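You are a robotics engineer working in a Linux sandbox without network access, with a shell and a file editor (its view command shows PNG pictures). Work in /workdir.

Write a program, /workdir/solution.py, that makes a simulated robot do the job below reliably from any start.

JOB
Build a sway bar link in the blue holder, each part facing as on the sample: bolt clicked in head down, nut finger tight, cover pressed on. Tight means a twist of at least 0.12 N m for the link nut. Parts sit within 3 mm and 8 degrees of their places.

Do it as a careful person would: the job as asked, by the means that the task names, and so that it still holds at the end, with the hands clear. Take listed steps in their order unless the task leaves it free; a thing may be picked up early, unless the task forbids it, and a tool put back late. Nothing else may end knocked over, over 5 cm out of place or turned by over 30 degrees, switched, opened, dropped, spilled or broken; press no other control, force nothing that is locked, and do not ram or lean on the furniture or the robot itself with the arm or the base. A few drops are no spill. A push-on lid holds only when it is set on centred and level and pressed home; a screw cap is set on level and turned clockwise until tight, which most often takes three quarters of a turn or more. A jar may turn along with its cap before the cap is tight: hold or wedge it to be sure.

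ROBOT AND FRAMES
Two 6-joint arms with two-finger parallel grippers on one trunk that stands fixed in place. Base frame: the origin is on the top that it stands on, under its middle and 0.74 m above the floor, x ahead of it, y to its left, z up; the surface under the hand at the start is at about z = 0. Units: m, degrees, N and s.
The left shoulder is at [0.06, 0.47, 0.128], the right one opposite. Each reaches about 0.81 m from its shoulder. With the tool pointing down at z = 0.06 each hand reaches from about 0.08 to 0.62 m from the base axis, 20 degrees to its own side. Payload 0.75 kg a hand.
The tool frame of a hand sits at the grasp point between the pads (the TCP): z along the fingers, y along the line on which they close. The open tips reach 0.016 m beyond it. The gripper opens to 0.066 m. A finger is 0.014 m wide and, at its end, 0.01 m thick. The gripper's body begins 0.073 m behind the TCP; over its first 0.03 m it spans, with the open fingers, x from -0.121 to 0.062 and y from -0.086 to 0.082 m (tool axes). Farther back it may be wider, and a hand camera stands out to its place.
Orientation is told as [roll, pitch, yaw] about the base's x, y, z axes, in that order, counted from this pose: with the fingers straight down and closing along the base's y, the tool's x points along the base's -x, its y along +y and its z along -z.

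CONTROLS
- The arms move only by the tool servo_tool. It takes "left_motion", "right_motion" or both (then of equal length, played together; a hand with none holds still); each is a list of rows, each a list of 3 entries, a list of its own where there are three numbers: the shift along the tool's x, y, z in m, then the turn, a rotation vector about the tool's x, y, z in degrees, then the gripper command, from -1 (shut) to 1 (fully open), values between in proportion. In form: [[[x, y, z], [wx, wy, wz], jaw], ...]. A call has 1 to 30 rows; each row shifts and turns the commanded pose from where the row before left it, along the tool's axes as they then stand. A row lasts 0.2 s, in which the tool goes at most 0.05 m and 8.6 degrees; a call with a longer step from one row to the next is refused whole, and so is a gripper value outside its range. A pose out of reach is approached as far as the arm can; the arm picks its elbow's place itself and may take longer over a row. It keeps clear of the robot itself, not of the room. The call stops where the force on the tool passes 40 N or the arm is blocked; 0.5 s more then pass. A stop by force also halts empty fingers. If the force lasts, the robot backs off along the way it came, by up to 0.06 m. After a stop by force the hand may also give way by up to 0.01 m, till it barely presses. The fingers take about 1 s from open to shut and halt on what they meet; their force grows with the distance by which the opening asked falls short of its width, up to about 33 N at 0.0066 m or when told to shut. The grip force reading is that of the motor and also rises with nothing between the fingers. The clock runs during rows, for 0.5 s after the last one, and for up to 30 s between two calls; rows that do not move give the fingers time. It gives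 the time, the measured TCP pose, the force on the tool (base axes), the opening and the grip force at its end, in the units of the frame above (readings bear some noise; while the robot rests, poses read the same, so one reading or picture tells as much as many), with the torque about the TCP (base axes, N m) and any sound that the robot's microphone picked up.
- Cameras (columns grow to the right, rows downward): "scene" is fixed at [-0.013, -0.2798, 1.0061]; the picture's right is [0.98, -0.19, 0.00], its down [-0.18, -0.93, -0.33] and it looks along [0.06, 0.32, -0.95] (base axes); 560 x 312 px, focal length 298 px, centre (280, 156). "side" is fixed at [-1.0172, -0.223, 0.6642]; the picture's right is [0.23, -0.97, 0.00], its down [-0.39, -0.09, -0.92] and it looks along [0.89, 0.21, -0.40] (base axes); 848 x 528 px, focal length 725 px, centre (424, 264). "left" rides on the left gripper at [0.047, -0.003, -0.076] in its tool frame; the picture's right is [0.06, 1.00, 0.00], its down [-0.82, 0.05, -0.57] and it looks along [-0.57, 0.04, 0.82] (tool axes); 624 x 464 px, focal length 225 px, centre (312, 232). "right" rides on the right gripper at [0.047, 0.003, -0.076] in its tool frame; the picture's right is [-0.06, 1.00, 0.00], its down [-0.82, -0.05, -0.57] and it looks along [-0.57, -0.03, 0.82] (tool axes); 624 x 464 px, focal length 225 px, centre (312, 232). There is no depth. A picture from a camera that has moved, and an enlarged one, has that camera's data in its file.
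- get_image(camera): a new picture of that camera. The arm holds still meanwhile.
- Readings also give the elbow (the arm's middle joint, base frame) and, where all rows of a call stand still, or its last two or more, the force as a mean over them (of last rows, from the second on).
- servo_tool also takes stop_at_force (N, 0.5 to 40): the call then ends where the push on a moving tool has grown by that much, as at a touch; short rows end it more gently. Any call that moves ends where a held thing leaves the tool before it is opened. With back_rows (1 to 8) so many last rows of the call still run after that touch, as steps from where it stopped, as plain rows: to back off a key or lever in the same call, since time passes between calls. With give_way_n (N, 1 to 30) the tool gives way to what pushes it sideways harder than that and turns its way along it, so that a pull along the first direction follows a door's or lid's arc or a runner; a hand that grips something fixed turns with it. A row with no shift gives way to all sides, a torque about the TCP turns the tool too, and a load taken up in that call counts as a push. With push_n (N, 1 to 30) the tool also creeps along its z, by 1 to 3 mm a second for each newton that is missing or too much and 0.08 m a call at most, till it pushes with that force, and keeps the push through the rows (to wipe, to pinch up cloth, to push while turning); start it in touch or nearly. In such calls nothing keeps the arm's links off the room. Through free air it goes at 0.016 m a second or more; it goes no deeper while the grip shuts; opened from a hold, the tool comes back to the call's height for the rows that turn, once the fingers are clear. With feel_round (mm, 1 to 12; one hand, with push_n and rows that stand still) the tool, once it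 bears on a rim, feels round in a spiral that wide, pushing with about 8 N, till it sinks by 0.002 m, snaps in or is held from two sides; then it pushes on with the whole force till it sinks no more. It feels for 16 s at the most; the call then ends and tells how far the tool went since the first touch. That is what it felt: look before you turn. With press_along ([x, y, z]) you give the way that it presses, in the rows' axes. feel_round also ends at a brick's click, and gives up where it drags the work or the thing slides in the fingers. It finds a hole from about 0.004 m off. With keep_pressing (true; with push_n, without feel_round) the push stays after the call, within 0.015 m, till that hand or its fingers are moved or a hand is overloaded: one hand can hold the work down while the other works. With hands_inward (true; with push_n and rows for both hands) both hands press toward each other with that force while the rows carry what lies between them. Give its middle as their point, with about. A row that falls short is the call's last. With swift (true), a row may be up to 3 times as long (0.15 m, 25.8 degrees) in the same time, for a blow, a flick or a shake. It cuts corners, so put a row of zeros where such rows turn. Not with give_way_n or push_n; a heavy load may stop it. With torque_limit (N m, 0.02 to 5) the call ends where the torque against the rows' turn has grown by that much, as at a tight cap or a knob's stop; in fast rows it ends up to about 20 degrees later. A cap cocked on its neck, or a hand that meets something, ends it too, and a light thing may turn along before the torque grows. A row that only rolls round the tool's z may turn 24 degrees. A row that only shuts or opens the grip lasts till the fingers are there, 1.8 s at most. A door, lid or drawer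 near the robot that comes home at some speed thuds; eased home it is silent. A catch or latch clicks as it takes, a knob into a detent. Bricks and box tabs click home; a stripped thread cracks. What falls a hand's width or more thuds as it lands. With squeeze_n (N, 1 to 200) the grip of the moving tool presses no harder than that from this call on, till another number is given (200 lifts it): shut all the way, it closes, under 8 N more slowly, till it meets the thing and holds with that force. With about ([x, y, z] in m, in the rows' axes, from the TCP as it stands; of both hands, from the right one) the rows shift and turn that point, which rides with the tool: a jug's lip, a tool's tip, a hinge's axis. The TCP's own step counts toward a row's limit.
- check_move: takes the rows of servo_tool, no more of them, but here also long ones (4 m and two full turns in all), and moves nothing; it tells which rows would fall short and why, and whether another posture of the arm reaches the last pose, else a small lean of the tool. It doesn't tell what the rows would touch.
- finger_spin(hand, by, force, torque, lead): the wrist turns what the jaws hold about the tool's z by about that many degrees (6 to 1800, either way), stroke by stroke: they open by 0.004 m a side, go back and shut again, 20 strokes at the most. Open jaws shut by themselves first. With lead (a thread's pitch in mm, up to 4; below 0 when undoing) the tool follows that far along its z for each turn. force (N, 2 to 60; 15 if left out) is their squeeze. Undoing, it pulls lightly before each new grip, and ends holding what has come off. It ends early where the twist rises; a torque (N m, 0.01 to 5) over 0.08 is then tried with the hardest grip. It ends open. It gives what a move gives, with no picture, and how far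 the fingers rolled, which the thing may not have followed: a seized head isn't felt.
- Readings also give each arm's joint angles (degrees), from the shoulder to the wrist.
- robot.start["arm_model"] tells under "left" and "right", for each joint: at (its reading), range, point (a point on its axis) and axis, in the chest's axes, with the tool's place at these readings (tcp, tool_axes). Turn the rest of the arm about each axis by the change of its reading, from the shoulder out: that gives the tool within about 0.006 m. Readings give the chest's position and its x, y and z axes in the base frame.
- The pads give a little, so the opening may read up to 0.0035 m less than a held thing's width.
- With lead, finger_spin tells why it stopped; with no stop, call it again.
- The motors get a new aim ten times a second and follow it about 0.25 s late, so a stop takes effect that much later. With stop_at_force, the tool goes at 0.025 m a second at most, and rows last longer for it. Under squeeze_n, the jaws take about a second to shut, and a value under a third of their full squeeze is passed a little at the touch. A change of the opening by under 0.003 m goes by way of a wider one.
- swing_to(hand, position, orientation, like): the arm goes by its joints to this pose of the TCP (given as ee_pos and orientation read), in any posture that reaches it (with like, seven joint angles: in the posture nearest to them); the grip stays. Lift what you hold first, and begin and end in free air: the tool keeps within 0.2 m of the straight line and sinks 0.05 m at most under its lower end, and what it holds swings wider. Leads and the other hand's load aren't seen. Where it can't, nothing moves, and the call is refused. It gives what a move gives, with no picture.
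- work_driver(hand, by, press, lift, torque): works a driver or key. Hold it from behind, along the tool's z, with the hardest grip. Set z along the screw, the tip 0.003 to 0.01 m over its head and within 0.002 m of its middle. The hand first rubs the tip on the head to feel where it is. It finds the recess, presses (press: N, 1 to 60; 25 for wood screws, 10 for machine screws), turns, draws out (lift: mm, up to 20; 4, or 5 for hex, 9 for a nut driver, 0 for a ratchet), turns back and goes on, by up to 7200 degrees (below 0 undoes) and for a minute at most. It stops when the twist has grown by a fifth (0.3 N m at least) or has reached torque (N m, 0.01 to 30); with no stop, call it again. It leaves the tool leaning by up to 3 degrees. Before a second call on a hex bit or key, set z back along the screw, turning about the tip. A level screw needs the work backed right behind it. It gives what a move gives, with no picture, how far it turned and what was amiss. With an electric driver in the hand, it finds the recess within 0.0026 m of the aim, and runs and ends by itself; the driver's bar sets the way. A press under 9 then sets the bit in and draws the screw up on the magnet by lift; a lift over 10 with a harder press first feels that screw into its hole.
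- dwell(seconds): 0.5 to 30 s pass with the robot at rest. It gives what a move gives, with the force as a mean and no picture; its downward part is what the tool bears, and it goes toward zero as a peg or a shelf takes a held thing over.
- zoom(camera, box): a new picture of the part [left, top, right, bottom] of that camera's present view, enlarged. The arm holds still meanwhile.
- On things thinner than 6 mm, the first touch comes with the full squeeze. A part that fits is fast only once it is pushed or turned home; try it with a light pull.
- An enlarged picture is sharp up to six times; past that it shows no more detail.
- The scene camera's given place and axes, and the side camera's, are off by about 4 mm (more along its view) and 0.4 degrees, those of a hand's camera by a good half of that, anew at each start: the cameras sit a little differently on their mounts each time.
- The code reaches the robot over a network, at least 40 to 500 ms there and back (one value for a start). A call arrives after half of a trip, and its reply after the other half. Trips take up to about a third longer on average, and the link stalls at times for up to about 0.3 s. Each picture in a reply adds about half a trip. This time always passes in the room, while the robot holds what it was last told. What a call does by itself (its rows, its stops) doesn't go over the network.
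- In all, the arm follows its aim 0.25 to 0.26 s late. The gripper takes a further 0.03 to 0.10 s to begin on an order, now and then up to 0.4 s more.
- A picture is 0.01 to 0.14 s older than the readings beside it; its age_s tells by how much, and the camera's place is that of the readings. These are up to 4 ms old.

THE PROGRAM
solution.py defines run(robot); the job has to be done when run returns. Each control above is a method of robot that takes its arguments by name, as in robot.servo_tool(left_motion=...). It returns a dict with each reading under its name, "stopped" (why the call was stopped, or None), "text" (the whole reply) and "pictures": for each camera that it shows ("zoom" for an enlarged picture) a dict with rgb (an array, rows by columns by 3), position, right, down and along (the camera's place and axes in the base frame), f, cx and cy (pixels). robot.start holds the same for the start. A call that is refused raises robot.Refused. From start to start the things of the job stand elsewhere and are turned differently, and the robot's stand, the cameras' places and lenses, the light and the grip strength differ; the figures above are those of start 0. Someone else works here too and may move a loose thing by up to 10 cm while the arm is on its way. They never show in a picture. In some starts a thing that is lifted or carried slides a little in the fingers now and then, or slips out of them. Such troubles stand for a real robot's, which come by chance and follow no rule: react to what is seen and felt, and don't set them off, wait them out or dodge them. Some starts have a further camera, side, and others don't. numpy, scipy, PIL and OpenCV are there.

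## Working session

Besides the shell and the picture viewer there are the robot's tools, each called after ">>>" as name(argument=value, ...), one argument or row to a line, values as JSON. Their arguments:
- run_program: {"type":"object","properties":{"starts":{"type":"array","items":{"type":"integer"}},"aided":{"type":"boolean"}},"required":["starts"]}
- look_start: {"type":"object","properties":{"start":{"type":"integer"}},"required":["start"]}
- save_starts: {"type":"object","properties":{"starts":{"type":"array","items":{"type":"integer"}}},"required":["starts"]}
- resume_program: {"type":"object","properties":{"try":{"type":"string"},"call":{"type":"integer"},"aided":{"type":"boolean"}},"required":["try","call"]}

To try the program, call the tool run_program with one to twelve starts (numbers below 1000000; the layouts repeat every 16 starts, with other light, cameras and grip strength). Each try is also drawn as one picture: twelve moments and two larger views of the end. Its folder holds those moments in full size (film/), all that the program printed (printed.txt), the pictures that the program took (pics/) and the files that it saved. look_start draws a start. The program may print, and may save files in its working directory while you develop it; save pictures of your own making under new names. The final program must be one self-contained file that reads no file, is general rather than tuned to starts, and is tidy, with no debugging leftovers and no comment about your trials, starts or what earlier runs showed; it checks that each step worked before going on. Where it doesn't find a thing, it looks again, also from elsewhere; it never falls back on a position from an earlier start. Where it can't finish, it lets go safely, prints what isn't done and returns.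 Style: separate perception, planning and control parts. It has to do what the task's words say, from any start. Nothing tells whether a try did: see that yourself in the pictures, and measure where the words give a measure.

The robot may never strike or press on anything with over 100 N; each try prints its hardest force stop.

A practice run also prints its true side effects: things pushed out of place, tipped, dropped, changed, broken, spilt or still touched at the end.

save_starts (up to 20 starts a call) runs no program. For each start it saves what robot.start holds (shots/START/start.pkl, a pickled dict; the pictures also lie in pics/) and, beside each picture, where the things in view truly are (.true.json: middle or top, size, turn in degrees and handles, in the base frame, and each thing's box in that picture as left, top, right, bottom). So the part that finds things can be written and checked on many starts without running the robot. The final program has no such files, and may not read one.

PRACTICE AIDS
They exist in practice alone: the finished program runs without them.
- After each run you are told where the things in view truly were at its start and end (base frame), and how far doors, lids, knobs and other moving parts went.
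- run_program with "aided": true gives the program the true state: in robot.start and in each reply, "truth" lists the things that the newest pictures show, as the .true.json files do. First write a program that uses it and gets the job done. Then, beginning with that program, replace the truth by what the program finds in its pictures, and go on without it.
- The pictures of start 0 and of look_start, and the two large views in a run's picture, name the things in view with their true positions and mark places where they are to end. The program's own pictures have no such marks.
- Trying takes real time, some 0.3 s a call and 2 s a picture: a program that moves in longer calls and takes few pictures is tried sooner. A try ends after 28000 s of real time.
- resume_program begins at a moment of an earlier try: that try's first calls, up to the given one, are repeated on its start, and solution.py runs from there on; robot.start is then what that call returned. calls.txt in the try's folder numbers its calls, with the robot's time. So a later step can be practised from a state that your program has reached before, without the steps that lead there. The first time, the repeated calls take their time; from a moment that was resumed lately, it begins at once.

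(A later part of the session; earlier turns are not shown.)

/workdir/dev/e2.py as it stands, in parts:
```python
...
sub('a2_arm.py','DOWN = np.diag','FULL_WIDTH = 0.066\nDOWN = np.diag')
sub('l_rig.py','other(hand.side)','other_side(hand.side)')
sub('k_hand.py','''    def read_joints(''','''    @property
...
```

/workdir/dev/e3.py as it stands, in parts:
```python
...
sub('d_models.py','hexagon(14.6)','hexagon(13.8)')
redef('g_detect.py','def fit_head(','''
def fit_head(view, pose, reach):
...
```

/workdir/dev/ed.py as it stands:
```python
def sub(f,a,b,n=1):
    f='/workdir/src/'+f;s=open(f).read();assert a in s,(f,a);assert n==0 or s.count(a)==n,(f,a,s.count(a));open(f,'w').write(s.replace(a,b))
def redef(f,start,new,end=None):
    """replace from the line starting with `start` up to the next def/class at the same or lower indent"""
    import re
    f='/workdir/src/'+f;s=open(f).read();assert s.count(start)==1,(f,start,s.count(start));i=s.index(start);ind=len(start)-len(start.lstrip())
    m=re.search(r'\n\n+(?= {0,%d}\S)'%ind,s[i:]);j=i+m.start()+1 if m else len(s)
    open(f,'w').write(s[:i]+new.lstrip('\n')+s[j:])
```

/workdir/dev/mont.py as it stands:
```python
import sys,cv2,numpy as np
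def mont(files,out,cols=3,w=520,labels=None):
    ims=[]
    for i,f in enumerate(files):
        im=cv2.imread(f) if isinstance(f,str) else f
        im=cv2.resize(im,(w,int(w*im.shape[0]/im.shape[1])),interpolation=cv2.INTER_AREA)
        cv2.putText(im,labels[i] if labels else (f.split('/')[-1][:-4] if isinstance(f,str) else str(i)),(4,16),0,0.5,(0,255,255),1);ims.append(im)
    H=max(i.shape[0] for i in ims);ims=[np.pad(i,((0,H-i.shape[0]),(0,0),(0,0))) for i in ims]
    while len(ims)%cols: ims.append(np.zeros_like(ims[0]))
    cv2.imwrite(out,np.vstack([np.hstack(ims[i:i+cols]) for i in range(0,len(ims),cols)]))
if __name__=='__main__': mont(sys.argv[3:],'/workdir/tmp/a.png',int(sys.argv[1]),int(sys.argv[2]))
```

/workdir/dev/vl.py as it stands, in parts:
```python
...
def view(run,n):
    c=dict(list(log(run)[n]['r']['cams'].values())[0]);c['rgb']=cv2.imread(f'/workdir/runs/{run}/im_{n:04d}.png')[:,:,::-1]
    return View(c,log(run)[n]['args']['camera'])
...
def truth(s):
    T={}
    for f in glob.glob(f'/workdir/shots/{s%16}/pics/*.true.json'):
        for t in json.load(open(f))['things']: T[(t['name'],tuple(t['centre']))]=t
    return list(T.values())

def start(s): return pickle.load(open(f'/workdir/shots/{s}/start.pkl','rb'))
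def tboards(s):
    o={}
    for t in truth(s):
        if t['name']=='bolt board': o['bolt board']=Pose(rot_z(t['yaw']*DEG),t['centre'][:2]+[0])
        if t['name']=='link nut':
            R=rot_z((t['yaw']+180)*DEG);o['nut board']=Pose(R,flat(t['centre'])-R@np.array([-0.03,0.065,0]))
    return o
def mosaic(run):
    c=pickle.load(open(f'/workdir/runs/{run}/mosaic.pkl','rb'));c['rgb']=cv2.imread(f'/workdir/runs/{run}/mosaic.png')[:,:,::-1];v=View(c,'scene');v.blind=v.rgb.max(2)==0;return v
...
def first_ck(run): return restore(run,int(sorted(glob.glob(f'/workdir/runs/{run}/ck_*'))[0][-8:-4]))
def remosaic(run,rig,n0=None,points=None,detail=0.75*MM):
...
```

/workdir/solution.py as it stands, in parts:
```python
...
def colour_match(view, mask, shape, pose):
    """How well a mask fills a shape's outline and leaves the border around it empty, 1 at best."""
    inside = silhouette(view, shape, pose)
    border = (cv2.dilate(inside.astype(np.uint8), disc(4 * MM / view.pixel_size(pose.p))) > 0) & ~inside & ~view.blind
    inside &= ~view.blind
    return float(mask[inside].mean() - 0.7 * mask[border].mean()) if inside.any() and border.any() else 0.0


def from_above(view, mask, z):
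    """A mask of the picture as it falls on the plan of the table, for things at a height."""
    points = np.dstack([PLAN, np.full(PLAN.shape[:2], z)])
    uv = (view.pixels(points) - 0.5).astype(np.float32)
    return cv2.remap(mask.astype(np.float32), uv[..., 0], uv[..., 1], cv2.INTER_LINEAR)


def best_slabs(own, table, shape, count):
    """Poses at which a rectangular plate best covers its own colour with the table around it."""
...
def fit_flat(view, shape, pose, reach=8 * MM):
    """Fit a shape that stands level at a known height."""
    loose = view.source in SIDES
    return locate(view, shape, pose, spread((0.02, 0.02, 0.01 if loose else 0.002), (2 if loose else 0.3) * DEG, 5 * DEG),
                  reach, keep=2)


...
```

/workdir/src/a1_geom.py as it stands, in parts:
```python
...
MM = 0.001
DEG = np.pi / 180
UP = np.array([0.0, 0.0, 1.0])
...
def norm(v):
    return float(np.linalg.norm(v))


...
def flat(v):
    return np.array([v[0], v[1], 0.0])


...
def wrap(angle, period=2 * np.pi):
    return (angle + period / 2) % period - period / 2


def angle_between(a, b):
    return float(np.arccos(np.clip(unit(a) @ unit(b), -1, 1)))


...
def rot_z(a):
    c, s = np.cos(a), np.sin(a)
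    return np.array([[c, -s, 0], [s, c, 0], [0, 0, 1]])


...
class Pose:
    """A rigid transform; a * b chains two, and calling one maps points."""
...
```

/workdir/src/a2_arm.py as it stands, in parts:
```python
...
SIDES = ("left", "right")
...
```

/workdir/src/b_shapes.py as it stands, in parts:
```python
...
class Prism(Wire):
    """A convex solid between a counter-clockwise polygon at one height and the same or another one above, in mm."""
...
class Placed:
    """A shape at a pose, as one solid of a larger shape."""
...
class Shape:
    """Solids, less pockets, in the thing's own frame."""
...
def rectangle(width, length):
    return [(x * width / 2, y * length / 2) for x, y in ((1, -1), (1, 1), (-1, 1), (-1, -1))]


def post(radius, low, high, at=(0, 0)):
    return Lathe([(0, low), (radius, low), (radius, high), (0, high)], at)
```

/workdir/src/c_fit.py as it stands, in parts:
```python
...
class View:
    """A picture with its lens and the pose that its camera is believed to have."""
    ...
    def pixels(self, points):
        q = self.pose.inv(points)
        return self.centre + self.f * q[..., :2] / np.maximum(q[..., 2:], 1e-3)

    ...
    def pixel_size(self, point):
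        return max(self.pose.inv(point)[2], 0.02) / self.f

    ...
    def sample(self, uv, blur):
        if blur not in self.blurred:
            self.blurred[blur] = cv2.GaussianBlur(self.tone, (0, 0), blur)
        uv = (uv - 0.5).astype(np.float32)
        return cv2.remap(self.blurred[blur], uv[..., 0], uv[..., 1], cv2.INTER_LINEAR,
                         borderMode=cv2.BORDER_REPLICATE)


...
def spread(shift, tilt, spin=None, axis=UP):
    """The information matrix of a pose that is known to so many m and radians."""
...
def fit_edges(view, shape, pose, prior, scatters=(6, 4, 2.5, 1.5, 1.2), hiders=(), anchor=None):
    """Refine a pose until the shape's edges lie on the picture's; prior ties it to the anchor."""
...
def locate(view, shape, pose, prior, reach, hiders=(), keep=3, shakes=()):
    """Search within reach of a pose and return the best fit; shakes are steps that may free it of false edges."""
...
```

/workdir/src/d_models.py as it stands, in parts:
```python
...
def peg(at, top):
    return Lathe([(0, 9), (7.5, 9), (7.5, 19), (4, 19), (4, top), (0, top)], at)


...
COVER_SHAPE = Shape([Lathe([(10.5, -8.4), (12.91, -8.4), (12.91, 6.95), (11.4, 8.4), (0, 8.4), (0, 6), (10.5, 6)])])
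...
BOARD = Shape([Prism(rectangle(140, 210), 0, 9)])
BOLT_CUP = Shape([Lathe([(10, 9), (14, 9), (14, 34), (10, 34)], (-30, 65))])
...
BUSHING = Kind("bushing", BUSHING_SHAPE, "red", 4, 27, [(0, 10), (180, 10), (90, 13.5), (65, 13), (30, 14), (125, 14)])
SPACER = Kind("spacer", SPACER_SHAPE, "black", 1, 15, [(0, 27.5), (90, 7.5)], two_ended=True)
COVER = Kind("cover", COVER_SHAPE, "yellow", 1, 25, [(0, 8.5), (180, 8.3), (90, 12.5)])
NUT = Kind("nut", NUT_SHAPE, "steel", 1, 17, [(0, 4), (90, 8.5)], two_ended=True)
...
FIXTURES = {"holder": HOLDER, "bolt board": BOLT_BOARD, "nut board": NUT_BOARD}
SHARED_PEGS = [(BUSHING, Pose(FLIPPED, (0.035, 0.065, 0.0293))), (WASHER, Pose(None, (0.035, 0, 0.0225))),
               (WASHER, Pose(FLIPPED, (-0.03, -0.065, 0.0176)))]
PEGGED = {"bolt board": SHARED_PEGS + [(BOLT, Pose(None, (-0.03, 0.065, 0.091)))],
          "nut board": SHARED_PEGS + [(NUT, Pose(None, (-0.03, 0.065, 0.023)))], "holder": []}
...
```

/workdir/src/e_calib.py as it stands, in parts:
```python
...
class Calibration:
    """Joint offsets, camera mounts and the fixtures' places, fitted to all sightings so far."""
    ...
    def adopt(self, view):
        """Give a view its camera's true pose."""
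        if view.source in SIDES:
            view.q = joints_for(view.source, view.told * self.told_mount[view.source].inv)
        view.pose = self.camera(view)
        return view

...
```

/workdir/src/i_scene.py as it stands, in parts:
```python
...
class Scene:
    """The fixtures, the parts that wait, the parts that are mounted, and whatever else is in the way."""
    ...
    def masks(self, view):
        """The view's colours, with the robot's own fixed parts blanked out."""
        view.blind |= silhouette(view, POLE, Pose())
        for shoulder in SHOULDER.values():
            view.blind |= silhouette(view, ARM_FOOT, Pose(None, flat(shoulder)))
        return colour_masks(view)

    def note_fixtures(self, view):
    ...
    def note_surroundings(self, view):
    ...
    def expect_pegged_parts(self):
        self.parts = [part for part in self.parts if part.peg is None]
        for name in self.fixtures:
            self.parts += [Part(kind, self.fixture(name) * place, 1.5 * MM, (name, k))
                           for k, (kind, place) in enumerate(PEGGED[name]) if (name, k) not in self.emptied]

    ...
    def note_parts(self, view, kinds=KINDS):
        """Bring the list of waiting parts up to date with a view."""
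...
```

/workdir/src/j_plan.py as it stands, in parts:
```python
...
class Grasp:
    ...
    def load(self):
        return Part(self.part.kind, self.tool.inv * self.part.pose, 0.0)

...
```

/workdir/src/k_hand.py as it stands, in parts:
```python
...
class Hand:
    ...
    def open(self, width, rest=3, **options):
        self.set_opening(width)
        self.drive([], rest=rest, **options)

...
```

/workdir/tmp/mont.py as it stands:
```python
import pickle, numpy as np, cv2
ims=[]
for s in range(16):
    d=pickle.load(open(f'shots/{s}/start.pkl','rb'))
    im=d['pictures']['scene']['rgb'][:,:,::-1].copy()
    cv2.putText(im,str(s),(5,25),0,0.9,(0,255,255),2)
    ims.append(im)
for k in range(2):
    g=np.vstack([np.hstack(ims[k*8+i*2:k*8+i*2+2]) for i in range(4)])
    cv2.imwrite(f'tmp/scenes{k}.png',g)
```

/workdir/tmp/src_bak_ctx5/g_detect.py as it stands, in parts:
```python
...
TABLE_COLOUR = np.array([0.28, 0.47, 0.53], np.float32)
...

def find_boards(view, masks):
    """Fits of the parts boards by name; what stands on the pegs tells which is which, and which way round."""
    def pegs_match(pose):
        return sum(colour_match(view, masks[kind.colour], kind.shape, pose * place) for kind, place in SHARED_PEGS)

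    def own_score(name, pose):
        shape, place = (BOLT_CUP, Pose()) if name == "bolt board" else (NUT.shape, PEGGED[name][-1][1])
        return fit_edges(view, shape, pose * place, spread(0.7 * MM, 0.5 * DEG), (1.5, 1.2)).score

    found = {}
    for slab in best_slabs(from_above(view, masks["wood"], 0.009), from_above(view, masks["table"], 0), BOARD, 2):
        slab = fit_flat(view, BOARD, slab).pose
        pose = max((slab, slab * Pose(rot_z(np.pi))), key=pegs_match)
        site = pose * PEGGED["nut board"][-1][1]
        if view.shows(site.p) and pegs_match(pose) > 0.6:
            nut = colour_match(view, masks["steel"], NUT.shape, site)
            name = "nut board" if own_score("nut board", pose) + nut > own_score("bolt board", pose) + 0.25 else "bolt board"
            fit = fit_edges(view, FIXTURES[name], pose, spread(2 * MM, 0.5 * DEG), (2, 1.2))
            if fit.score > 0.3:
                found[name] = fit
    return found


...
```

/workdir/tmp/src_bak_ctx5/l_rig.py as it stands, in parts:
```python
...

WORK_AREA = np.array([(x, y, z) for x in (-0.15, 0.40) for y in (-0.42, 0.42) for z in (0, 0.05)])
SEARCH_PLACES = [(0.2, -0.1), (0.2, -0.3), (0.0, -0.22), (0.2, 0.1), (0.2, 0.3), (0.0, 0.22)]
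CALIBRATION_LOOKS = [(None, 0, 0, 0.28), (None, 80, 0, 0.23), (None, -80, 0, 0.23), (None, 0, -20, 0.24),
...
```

View /workdir/tmp/a.png

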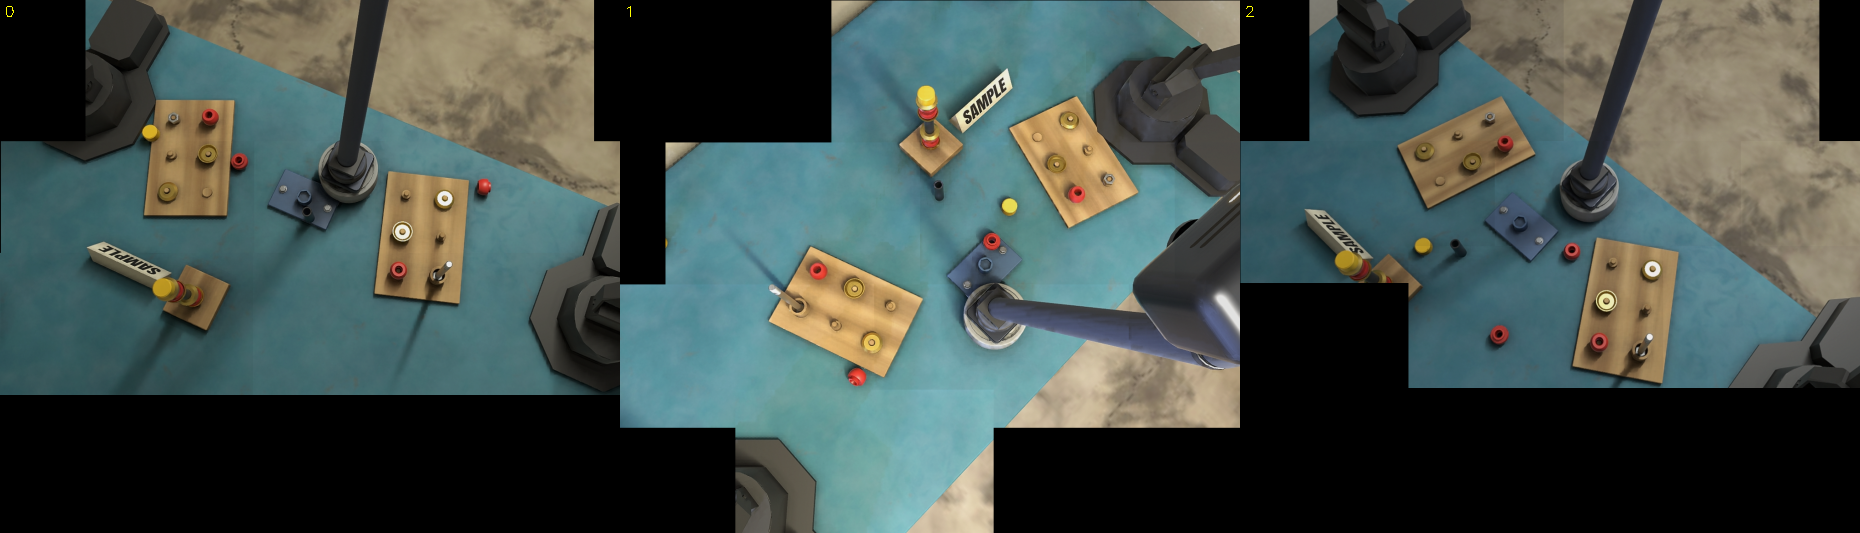

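```bash
cd /workdir/dev; ls -d ../runs/*/mosaic.pkl | tr '\n' ' '; cat > c6.py <<'E'
from vl import *
import os
os.makedirs('/workdir/tmp/mos',exist_ok=True)
def keep(s,v,st):
    pickle.dump(dict(rgb=v.rgb,f=v.f,c=v.centre,told=(v.told.R,v.told.p),blind=v.blind,true=(v.pose.R,v.pose.p)),open(f'/workdir/tmp/mos/{s}.pkl','wb'))
for d in sorted(glob.glob('/workdir/runs/0[23]*')):
    run=d.split('/')[-1];s=int(run.split('start')[1])
    if run[:3] in ('023','029','030') or int(run[:3])>30:
        if os.path.exists(f'/workdir/tmp/mos/{s}.pkl'): continue
        try:
            rig=first_ck(run)
            if not hasattr(rig.calibration,'footing'): rig.calibration.footing={k:np.zeros(3) for k in SIDES}
            keep(s,remosaic(run,rig),None)
        except Exception as e: print(run,repr(e))
for f in glob.glob('/workdir/runs/*/mosaic.pkl'):
    run=f.split('/')[-2];s=int(run.split('start')[1]);keep(s,mosaic(run),None)
print(sorted(int(x[:-4]) for x in os.listdir('/workdir/tmp/mos')))
E
python3 c6.py
cat >> vl.py <<'E'
def mos(s):
    c=pickle.load(open(f'/workdir/tmp/mos/{s}.pkl','rb'));R,p=c['told']
    v=View(dict(rgb=c['rgb'],f=c['f'],cx=c['c'][0],cy=c['c'][1],position=p,right=R[:,0],down=R[:,1],along=R[:,2]),'scene');v.blind=c['blind'].copy();return v
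def allmos(): return sorted(int(x[:-4]) for x in os.listdir('/workdir/tmp/mos'))
def fresh_scene(): return Scene(Calibration(start(0)))
E
cat > c7.py <<'E'
from vl import *
for s in allmos()[int(sys.argv[1])::2]:
    v=mos(s);sc=fresh_scene();masks=sc.masks(v);T=tboards(s);out=[]
    for slab in best_slabs(from_above(v, masks["wood"], 0.009), from_above(v, masks["table"], 0), BOARD, 2):
        slab=fit_flat(v,BOARD,slab);name=min(T,key=lambda k:norm(T[k].p-slab.pose.p))
        row=[]
        for k,pose in enumerate(sorted((slab.pose,slab.pose*Pose(rot_z(np.pi))),key=lambda p:abs(wrap(p.yaw-T[name].yaw)))):
            cm=[colour_match(v,masks[kind.colour],kind.shape,pose*place) for kind,place in SHARED_PEGS]
            es=[fit_edges(v,kind.shape,pose*place,spread(1*MM,0.5*DEG),(2.5,1.5,1.2)).score for kind,place in SHARED_PEGS]
            row.append('%s %s'%(np.array(cm),np.array(es)))
            if k==0:
                site=pose*PEGGED['nut board'][-1][1]
                own=[fit_edges(v,sh,pose*pl,spread(0.7*MM,0.5*DEG),(1.5,1.2)).score for sh,pl in ((BOLT_CUP,Pose()),(NUT.shape,PEGGED['nut board'][-1][1]),(Shape([peg((35,-65),25)]),Pose()),(Shape([post(8,9,11.5,(35,-65))]),Pose()))]
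                row.append('own %s %.2f'%(np.array(own),colour_match(v,masks['steel'],NUT.shape,site)))
        print(s,name[:4],'%.2f'%slab.score,' | '.join(row))
E
export OPENBLAS_NUM_THREADS=1; (python3 c7.py 0 > ../tmp/o1.txt 2>&1 &  python3 c7.py 1 > ../tmp/o2.txt 2>&1; wait); cat ../tmp/o1.txt ../tmp/o2.txt | sort -k2,2 -k1,1n | sed 's/0\././g; s/  */ /g'
```

```text
../runs/006_start19/mosaic.pkl ../runs/006_start20/mosaic.pkl ../runs/006_start21/mosaic.pkl ../runs/006_start25/mosaic.pkl ../runs/006_start27/mosaic.pkl ../runs/007_start29/mosaic.pkl ../runs/007_start32/mosaic.pkl ../runs/010_start29/mosaic.pkl ../runs/010_start32/mosaic.pkl ../runs/011_start29/mosaic.pkl ../runs/011_start32/mosaic.pkl [19, 20, 21, 25, 27, 29, 32, 33, 35, 38, 43, 46, 49, 51, 64, 66, 68, 69, 70, 71, 73, 74, 76, 77, 78, 79]
19 bolt .77 [.87 .49 .55] [.68 .8 .75] | own [.52 .37 .59 .54] .02 | [ . .05 -. ] [.16 .15 .31]
20 bolt .81 [.9 .83 .7 ] [.61 .7 .68] | own [.52 .27 .58 .45] .11 | [. .01 . ] [.12 .14 .3 ]
21 bolt .82 [.89 .77 .79] [.61 .75 .71] | own [.56 .43 .52 .55] .11 | [-.08 .01 . ] [.21 .17 .21]
25 bolt .81 [.9 .82 .83] [.62 .79 .78] | own [.57 .41 .54 .53] .00 | [. .02 . ] [.23 .15 .22]
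29 bolt .71 [.91 .74 .82] [.57 .61 .69] | own [.6 .27 .6 .58] .01 | [. . .] [.15 .18 .18]
32 bolt .81 [.88 .76 .83] [.6 .75 .71] | own [.61 .42 .64 .6 ] .18 | [. . .] [.38 .12 .14]
33 bolt .85 [.92 .84 .39] [.72 .67 .68] | own [.58 .32 .61 .51] .00 | [. . .] [.18 .12 .28]
35 bolt .77 [.9 .67 .37] [.71 .73 .73] | own [.6 .44 .63 .55] .03 | [. .04 . ] [.16 .14 .29]
38 bolt .86 [.89 .74 .78] [.64 .77 .79] | own [.59 .39 .54 .52] .08 | [. .01 . ] [.26 .13 .22]
46 bolt .76 [.92 .7 .77] [.55 .64 .59] | own [.58 .35 .58 .57] .00 | [. . .] [.26 .16 .19]
49 bolt .73 [ .62 -. .26] [.74 .81 .74] | own [.53 .35 .65 .54] .08 | [ . .1 -.04] [.17 .14 .27]
51 bolt .85 [.84 .24 .68] [.76 .76 .77] | own [.52 .42 .6 .54] .23 | [ . . -.] [.15 .17 .37]
64 bolt .88 [.88 .03 .3 ] [.81 .86 .79] | own [.52 .47 .6 .54] .32 | [. .05 . ] [.33 .14 .3 ]
66 bolt .75 [.89 .7 .76] [.54 .61 .66] | own [.57 .3 .56 .43] .00 | [. . .] [.25 .13 .15]
68 bolt .85 [.91 .81 .59] [.68 .73 .71] | own [.55 .37 .6 .51] .00 | [. .01 . ] [.15 .15 .31]
69 bolt .78 [.87 .75 .8 ] [.65 .75 .73] | own [.56 .36 .55 .54] .00 | [-.08 .02 . ] [.24 .18 .25]
70 bolt .64 [.9 .72 .76] [.64 .69 .78] | own [.62 .41 .58 .47] .02 | [-.05 .01 . ] [.18 .21 .19]
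71 bolt .81 [.87 .8 .77] [.63 .69 .68] | own [.59 .32 .65 .57] .00 | [. . .] [.28 .13 .17]
73 bolt .83 [.89 .13 .28] [.76 .85 .76] | own [.49 .41 .54 .4 ] .27 | [. .01 . ] [.31 .13 .26]
74 bolt .72 [.9 .78 .83] [.6 .78 .74] | own [.55 .39 .6 .53] .00 | [. .01 . ] [.21 .2 .32]
77 bolt .87 [.89 .75 .81] [.66 .73 .75] | own [.53 .37 .56 .46] .01 | [. .03 . ] [.21 .19 .35]
78 bolt .64 [.91 .81 .82] [.68 .65 .77] | own [.61 .32 .57 .39] .00 | [. .03 . ] [.15 .12 .29]
19 nut .84 [.88 .72 .82] [.69 .87 .75] | own [.24 .71 .38 .65] .58 | [. .02 . ] [.29 .16 .29]
20 nut .90 [.86 .81 .78] [.69 .83 .65] | own [.24 .85 .39 .69] .71 | [. . .] [.36 .12 .24]
21 nut .65 [.9 .77 .8 ] [.63 .57 .63] | own [.24 .68 .45 .68] .57 | [. .01 . ] [.23 .2 .23]
25 nut .84 [.88 .77 .8 ] [.69 .71 .67] | own [.25 .78 .47 .67] .67 | [. .02 . ] [.23 .17 .35]
27 nut .72 [. .01 . ] [.11 .11 .3 ] | own [.18 .23 .29 .13] .00 | [.92 .72 .81] [.7 .58 .73]
27 nut .80 [.89 .72 .79] [.7 .65 .68] | own [.21 .76 .41 .66] .64 | [. . .] [.3 .14 .28]
29 nut .71 [.92 .76 .82] [.64 .56 .66] | own [.23 .67 .45 .68] .58 | [. . .] [.18 .15 .23]
32 nut .75 [.94 .8 .81] [.57 .57 .6 ] | own [.19 .64 .34 .67] .51 | [. . .] [.11 .21 .34]
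33 nut .79 [.84 .84 .76] [.73 .88 .74] | own [.19 .7 .31 .69] .64 | [. .01 . ] [.39 .13 .21]
35 nut .80 [.87 .32 .81] [.72 .88 .78] | own [.25 .73 .36 .65] .54 | [. .02 . ] [.3 .14 .2 ]
38 nut .72 [.9 .72 .82] [.61 .59 .59] | own [.26 .67 .47 .64] .65 | [. . .] [.15 .2 .33]
43 nut .82 [. .03 . ] [.13 .17 .35] | own [.15 .24 .32 .35] .00 | [.85 .77 .64] [.66 .77 .79]
43 nut .88 [.86 .78 .78] [.71 .66 .65] | own [.24 .74 .44 .67] .68 | [ . .01 -. ] [.27 .14 .38]
46 nut .71 [.9 .73 .75] [.62 .57 .57] | own [.24 .73 .35 .66] .66 | [. . .] [.21 .16 .32]
49 nut .56 [.88 .75 .77] [.71 .83 .74] | own [.18 .74 .12 .16] .57 | [. .03 . ] [.23 .2 .32]
51 nut .92 [.88 .22 .76] [.82 .89 .81] | own [.2 .7 .48 .73] .64 | [. . .] [.28 .17 .33]
64 nut .58 [.89 .71 .77] [.73 .64 .69] | own [.2 .65 .38 .66] .60 | [. .05 .02] [.15 .18 .3 ]
66 nut .69 [.9 .78 .82] [.61 .55 .57] | own [.16 .62 .43 .67] .62 | [. .02 . ] [.12 .2 .33]
68 nut .92 [.86 .82 .82] [.67 .77 .66] | own [.25 .87 .41 .68] .68 | [. . .] [.33 .13 .21]
69 nut .73 [.89 .74 .83] [.65 .6 .63] | own [.26 .7 .38 .68] .62 | [. .01 . ] [.21 .18 .23]
70 nut .80 [.88 .69 .78] [.7 .64 .62] | own [.24 .7 .46 .73] .63 | [. . .] [.27 .17 .25]
71 nut .72 [.89 .8 .75] [.63 .57 .68] | own [.22 .7 .35 .67] .53 | [. .01 . ] [.17 .24 .32]
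73 nut .81 [.92 .67 .8 ] [.66 .55 .6 ] | own [.18 .62 .41 .59] .56 | [. .01 . ] [.13 .16 .35]
74 nut .73 [.89 .78 .79] [.62 .61 .62] | own [.27 .69 .38 .64] .61 | [. .02 . ] [.22 .23 .35]
76 nut .74 [.92 .75 .76] [.62 .6 .59] | own [.15 .62 .49 .62] .59 | [-.01 . . ] [.15 .2 .32]
76 nut .90 [. . .] [.25 .12 .22] | own [.22 .35 .29 .33] .00 | [.87 .77 .3 ] [.7 .87 .82]
77 nut .82 [.87 .75 .75] [.74 .77 .7 ] | own [.23 .76 .45 .63] .68 | [ . .01 -. ] [.21 .16 .36]
78 nut .90 [.81 .26 .79] [.79 .88 .85] | own [.22 .7 .44 .68] .44 | [. .01 . ] [.28 .18 .32]
79 nut .80 [. . .] [.12 .19 .24] | own [.12 .22 .33 .33] .00 | [.91 .78 .83] [.6 .65 .71]
79 nut .86 [.88 .78 .79] [.71 .73 .57] | own [.21 .74 .44 .65] .66 | [ . .01 -. ] [.23 .14 .36]
```

```bash
cd /workdir/dev; python3 - <<'E'
from ed import *
redef('g_detect.py','def find_boards(view, masks):','''
def find_boards(view, masks):
    """Fits of the parts boards by name; what stands on the pegs tells which is which, and which way round."""
    def score(shape, pose):
        return fit_edges(view, shape, pose, spread(0.8 * MM, 0.5 * DEG), (2.5, 1.5, 1.2)).score

    def pegs_match(pose):
        return np.mean([score(kind.shape, pose * place) for kind, place in SHARED_PEGS])

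    found = {}
    for slab in best_slabs(from_above(view, masks["wood"], 0.009), from_above(view, masks["table"], 0), BOARD, 2):
        slab = fit_flat(view, BOARD, slab).pose
        pose = max((slab, slab * Pose(rot_z(np.pi))), key=pegs_match)
        nut, cup = score(NUT.shape, pose * PEGGED["nut board"][-1][1]), score(BOLT_CUP, pose)
        if pegs_match(pose) > 0.35 and max(nut - 0.1, cup) > 0.38:
            name = "nut board" if nut > cup + 0.17 else "bolt board"
            found[name] = fit_edges(view, FIXTURES[name], pose, spread(2 * MM, 0.5 * DEG), (2, 1.2))
    return found
''')
sub('l_rig.py','for x in (-0.15, 0.40) for y in (-0.42, 0.42) for z in (0, 0.05)])','for x in (-0.15, 0.40) for y in (-0.42, 0.42) for z in (0, 0.05)]\n                     + [(x, y, 0.2) for x in (-0.12, 0.38) for y in (-0.2, 0.2)])')
E
cat > c8.py <<'E'
from vl import *
NM={'bushing':'red bushing','cover':'yellow nut cover','spacer':'black spacer'}
SAMP={0:(.29,-.14),1:(-.09,.09),2:(.34,-.04),3:(-.09,.09),4:(-.09,.09),5:(.34,-.14),6:(.34,-.04),7:(.29,-.14),9:(.34,-.14),10:(.34,-.04),11:(.34,-.14),12:(.34,-.04),13:(.34,-.14),14:(.34,-.09),15:(.34,-.04)}
notes=[]
def note(*a): notes.append(a)
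import vl;vl.note=note
ss=allmos()[int(sys.argv[1])::2] if len(sys.argv)==2 else [int(x) for x in sys.argv[2:]]
for s in ss:
    t0=time.time();v=mos(s);sc=fresh_scene();notes.clear()
    sc.note_fixtures(v);sc.note_surroundings(v);sc.expect_pegged_parts();sc.note_parts(v)
    out=[]
    if len(sc.fixtures)<3: out.append('FIXTURES %s'%sc.fixtures)
    if sc.sample is None or norm(sc.sample[:2]-SAMP[s%16])>0.02: out.append('SAMPLE %s'%sc.sample)
    loose=[p for p in sc.parts if p.peg is None];T=truth(s)
    for k in (BUSHING,COVER,SPACER):
        for t in T:
            c=np.array(t['centre'])
            if t['name']==NM[k.name] and not(k is BUSHING and c[2]>0.027):
                m=[p for p in loose if p.kind is k and norm(flat(p.pose.p-c))<0.018]
                if m:
                    loose.remove(m[0]);tl=angle_between(m[0].pose.axis,UP)/DEG
                    if min(abs(tl-t.get('tilt',0)),abs(180-tl-t.get('tilt',0)) if k is SPACER else 999)>20: out.append('%s tilt %.0f/%s'%(k.name,tl,t.get('tilt')))
                    if k is SPACER: out.append('sp %s'%[n[-2:] for n in notes if n[1]=='spacer' and norm(n[2]/1000-m[0].pose.p)<1e-4])
                else: out.append('MISSED %s %s %s'%(k.name,c*1000,[n[-2:] for n in notes if n[1]==k.name and norm(flat(n[2]/1000-c))<0.03]))
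    out+=['FALSE %s %s'%(p.kind.name,p.pose.p*1000) for p in loose]
    print(s,'%.0fs'%(time.time()-t0),'; '.join(out))
E
cat > both.sh <<'E'
export OPENBLAS_NUM_THREADS=1; (python3 $1 0 > ../tmp/o1.txt 2>&1 &  python3 $1 1 > ../tmp/o2.txt 2>&1; wait); cat ../tmp/o1.txt ../tmp/o2.txt | sort -k1,1n | sed 's/np.float64//g'
E
bash both.sh c8.py
python3 - <<'E'
from vl import *
for s in allmos():
    v=mos(s);c=np.array([t for t in truth(s) if 'cover' in t['name']][0]['centre'])+0.008*UP
    sm=cv2.GaussianBlur(v.rgb.astype(np.float32),(0,0),0.7);r,g,b=cv2.split(sm)
    teal=(g>1.15*r+3)&(b>1.1*r+3)&(b<1.33*g)&~v.blind;tb=np.median(sm[teal],axis=0)
    hsv=cv2.cvtColor(sm*(TABLE_COLOUR/tb),cv2.COLOR_RGB2HSV);u=v.pixels(c).astype(int)
    P=hsv[u[1]-18:u[1]+18,u[0]-18:u[0]+18].reshape(-1,3);P=P[(P[:,0]<90)&(P[:,1]>0.25)]
    print(s,np.median(P,axis=0) if len(P) else None,end='; ')
E
```

```text
19 10s sp [(0.57, 0.77)]
20 12s bushing tilt 175/0; sp [(0.59, 0.68)]
21 6s sp [(0.67, 0.84)]
25 7s sp [(0.48, 0.52)]
27 6s sp [(0.65, 0.67)]
29 5s SAMPLE [ 0.32 -0.14  0.  ]; bushing tilt 175/0; bushing tilt 177/0; sp [(0.33, 0.56)]
32 5s bushing tilt 110/90; cover tilt 31/0; MISSED spacer [ 97. -28.  36.] [(0.27, 0.38), (0.3, 0.33)]
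33 5s bushing tilt 176/0; MISSED cover [222.  51.   9.] []; sp [(0.65, 0.68)]
35 5s sp [(0.66, 0.79)]
38 5s bushing tilt 177/0; MISSED spacer [133.  20.  36.] [(0.26, 0.36)]; FALSE spacer [ -80.54 -414.15    7.67]
43 4s MISSED spacer [122.  62.  28.] [(0.44, 0.37)]
46 5s sp [(0.36, 0.6)]
49 5s SAMPLE None; MISSED cover [222.  51.   9.] []; MISSED spacer [151. -88.  28.] [(0.45, 0.59), (0.33, 0.38)]; FALSE spacer [-112.47  -44.68    7.65]
51 5s bushing tilt 175/0; MISSED spacer [  -3. -195.   28.] [(0.19, 0.37)]
64 5s cover tilt 170/0; MISSED spacer [ 97. -28.  36.] []
66 5s sp [(0.5, 0.68)]
68 5s bushing tilt 176/0; sp [(0.63, 0.68)]
69 4s sp [(0.71, 0.83)]
70 5s sp [(0.55, 0.53)]
71 5s MISSED cover [ 115. -155.    9.] []; MISSED spacer [215. -86.  28.] []
73 5s SAMPLE None; sp [(0.68, 0.7)]; FALSE bushing [ 353.38 -192.67   13.54]
74 5s sp [(0.65, 0.45)]
76 5s sp [(0.72, 0.92)]
77 6s spacer tilt 90/0; sp [(0.37, 0.44)]
78 5s bushing tilt 176/0; sp [(0.52, 0.45)]
79 5s bushing tilt 176/0; sp [(0.69, 0.85)]
19 [50.27  0.75  0.9 ]; 20 [50.01  0.69  0.97]; 21 [49.15  0.78  0.84]; 25 [48.51  0.77  0.87]; 27 [49.93  0.72  0.97]; 29 [48.66  0.79  1.  ]; 32 [50.26  0.76  0.94]; 33 [49.72  0.6   0.89]; 35 [49.76  0.74  0.92]; 38 [51.34  0.69  0.94]; 43 [54.9   0.61  0.88]; 46 [49.83  0.71  0.84]; 49 [62.    0.51  0.94]; 51 [51.23  0.71  0.83]; 64 [50.78  0.79  0.91]; 66 [49.87  0.74  0.98]; 68 [56.52  0.61  0.91]; 69 [48.6   0.78  0.8 ]; 70 [55.31  0.64  0.92]; 71 [61.51  0.59  0.71]; 73 [48.5   0.77  0.82]; 74 [52.94  0.64  0.86]; 76 [49.58  0.76  0.9 ]; 77 [47.8   0.71  1.02]; 78 [57.66  0.63  0.75]; 79 [49.58  0.78  0.95]; 
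```

```bash
cd /workdir/dev; cat > c9.py <<'E'
from vl import *
ims=[];labs=[]
for s in allmos():
    v=mos(s);t=[t for t in truth(s) if 'spacer' in t['name']][0];c=np.array(t['centre'])
    sc=v.pixel_size(c);val=cv2.GaussianBlur(v.rgb.max(2).astype(np.float32),(0,0),1.0);val[v.blind]=255
    rel=val/cv2.morphologyEx(val,cv2.MORPH_CLOSE,np.ones((int(0.024/sc)|1,)*2))
    uv=v.pixels(c);r=int(0.045/sc)
    a=cv2.getRectSubPix(v.rgb[:,:,::-1],(2*r,2*r),tuple(map(float,uv)));b=cv2.getRectSubPix(rel,(2*r,2*r),tuple(map(float,uv)))
    m=np.dstack([b<0.7,b<0.55,b<0.4]).astype(np.uint8)*255
    ims+=[a,m];labs+=[f'{s}','%.2f'%b.min()]
mont(ims,'/workdir/tmp/a.png',14,130,labs)
E
python3 c9.py
```

```text
(no output)
```

View /workdir/tmp/a.png

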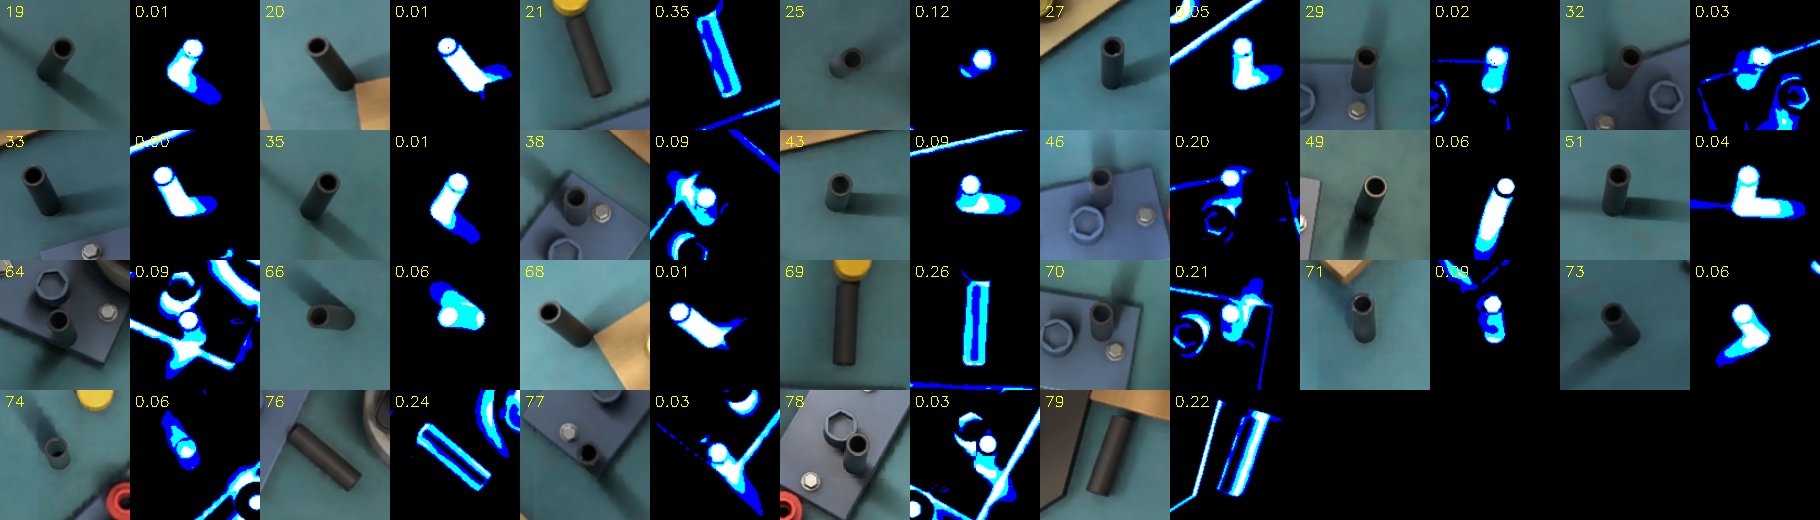

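```bash
cd /workdir/dev; python3 - <<'E'
from vl import *
print([t for t in truth(0) if 'sample' in t['name']])
def make(x): return Shape([Prism(rectangle(x['w'],x['w']),0,x['h']),Placed(COVER_SHAPE,Pose(None,(0,0,x['c']*MM)))])
for run,n in (('029_start46',51),('029_start43',70)):
    rig=first_ck(run);v=rig.calibration.adopt(view(run,n));p=rig.scene.sample
    f=locate(v,make(dict(w=80,h=20,c=179)),Pose(None,p),spread((.02,.02,.001),0.3*DEG,5*DEG),0.02);print(p,f.pose.p,f.score)
    for w in (70,72,74,76,78,80,82):
        print(w,[round(locate(v,make(dict(w=w,h=h,c=179.5)),Pose(None,p),spread((.02,.02,.001),0.3*DEG,5*DEG),0.02,keep=1).score,2) for h in (18,20,22,24,26)])
E
```

```text
[{'name': 'sample link', 'centre': [0.29, -0.14, 0.094], 'size': [0.08, 0.08, 0.188], 'yaw': -90.0, 'tilt': 0, 'foot_top_z': [0.0, 0.188], 'box': [0, 70, 223, 180]}, {'name': 'sample sign', 'centre': [0.29, -0.265, 0.023], 'size': [0.13, 0.036, 0.045], 'yaw': -90.0, 'tilt': 0, 'foot_top_z': [0.0, 0.045], 'box': [0, 81, 131, 118]}]
[ 0.33 -0.09  0.  ] [ 0.33 -0.09  0.  ] 0.45559301976815963
70 [0.34, 0.45, 0.47, 0.45, 0.42]
72 [0.47, 0.42, 0.43, 0.46, 0.47]
74 [0.4, 0.44, 0.49, 0.49, 0.35]
76 [0.44, 0.5, 0.52, 0.37, 0.34]
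78 [0.6, 0.6, 0.6, 0.45, 0.48]
80 [0.52, 0.46, 0.37, 0.46, 0.48]
82 [0.46, 0.42, 0.45, 0.31, 0.31]
[ 0.33 -0.14  0.  ] [ 0.34 -0.14  0.  ] 0.41070566175456685
70 [0.31, 0.47, 0.46, 0.47, 0.44]
72 [0.39, 0.4, 0.45, 0.46, 0.29]
74 [0.43, 0.42, 0.5, 0.38, 0.32]
76 [0.45, 0.55, 0.55, 0.38, 0.36]
78 [0.62, 0.61, 0.61, 0.45, 0.5]
80 [0.55, 0.52, 0.39, 0.47, 0.47]
82 [0.47, 0.46, 0.44, 0.29, 0.29]
```

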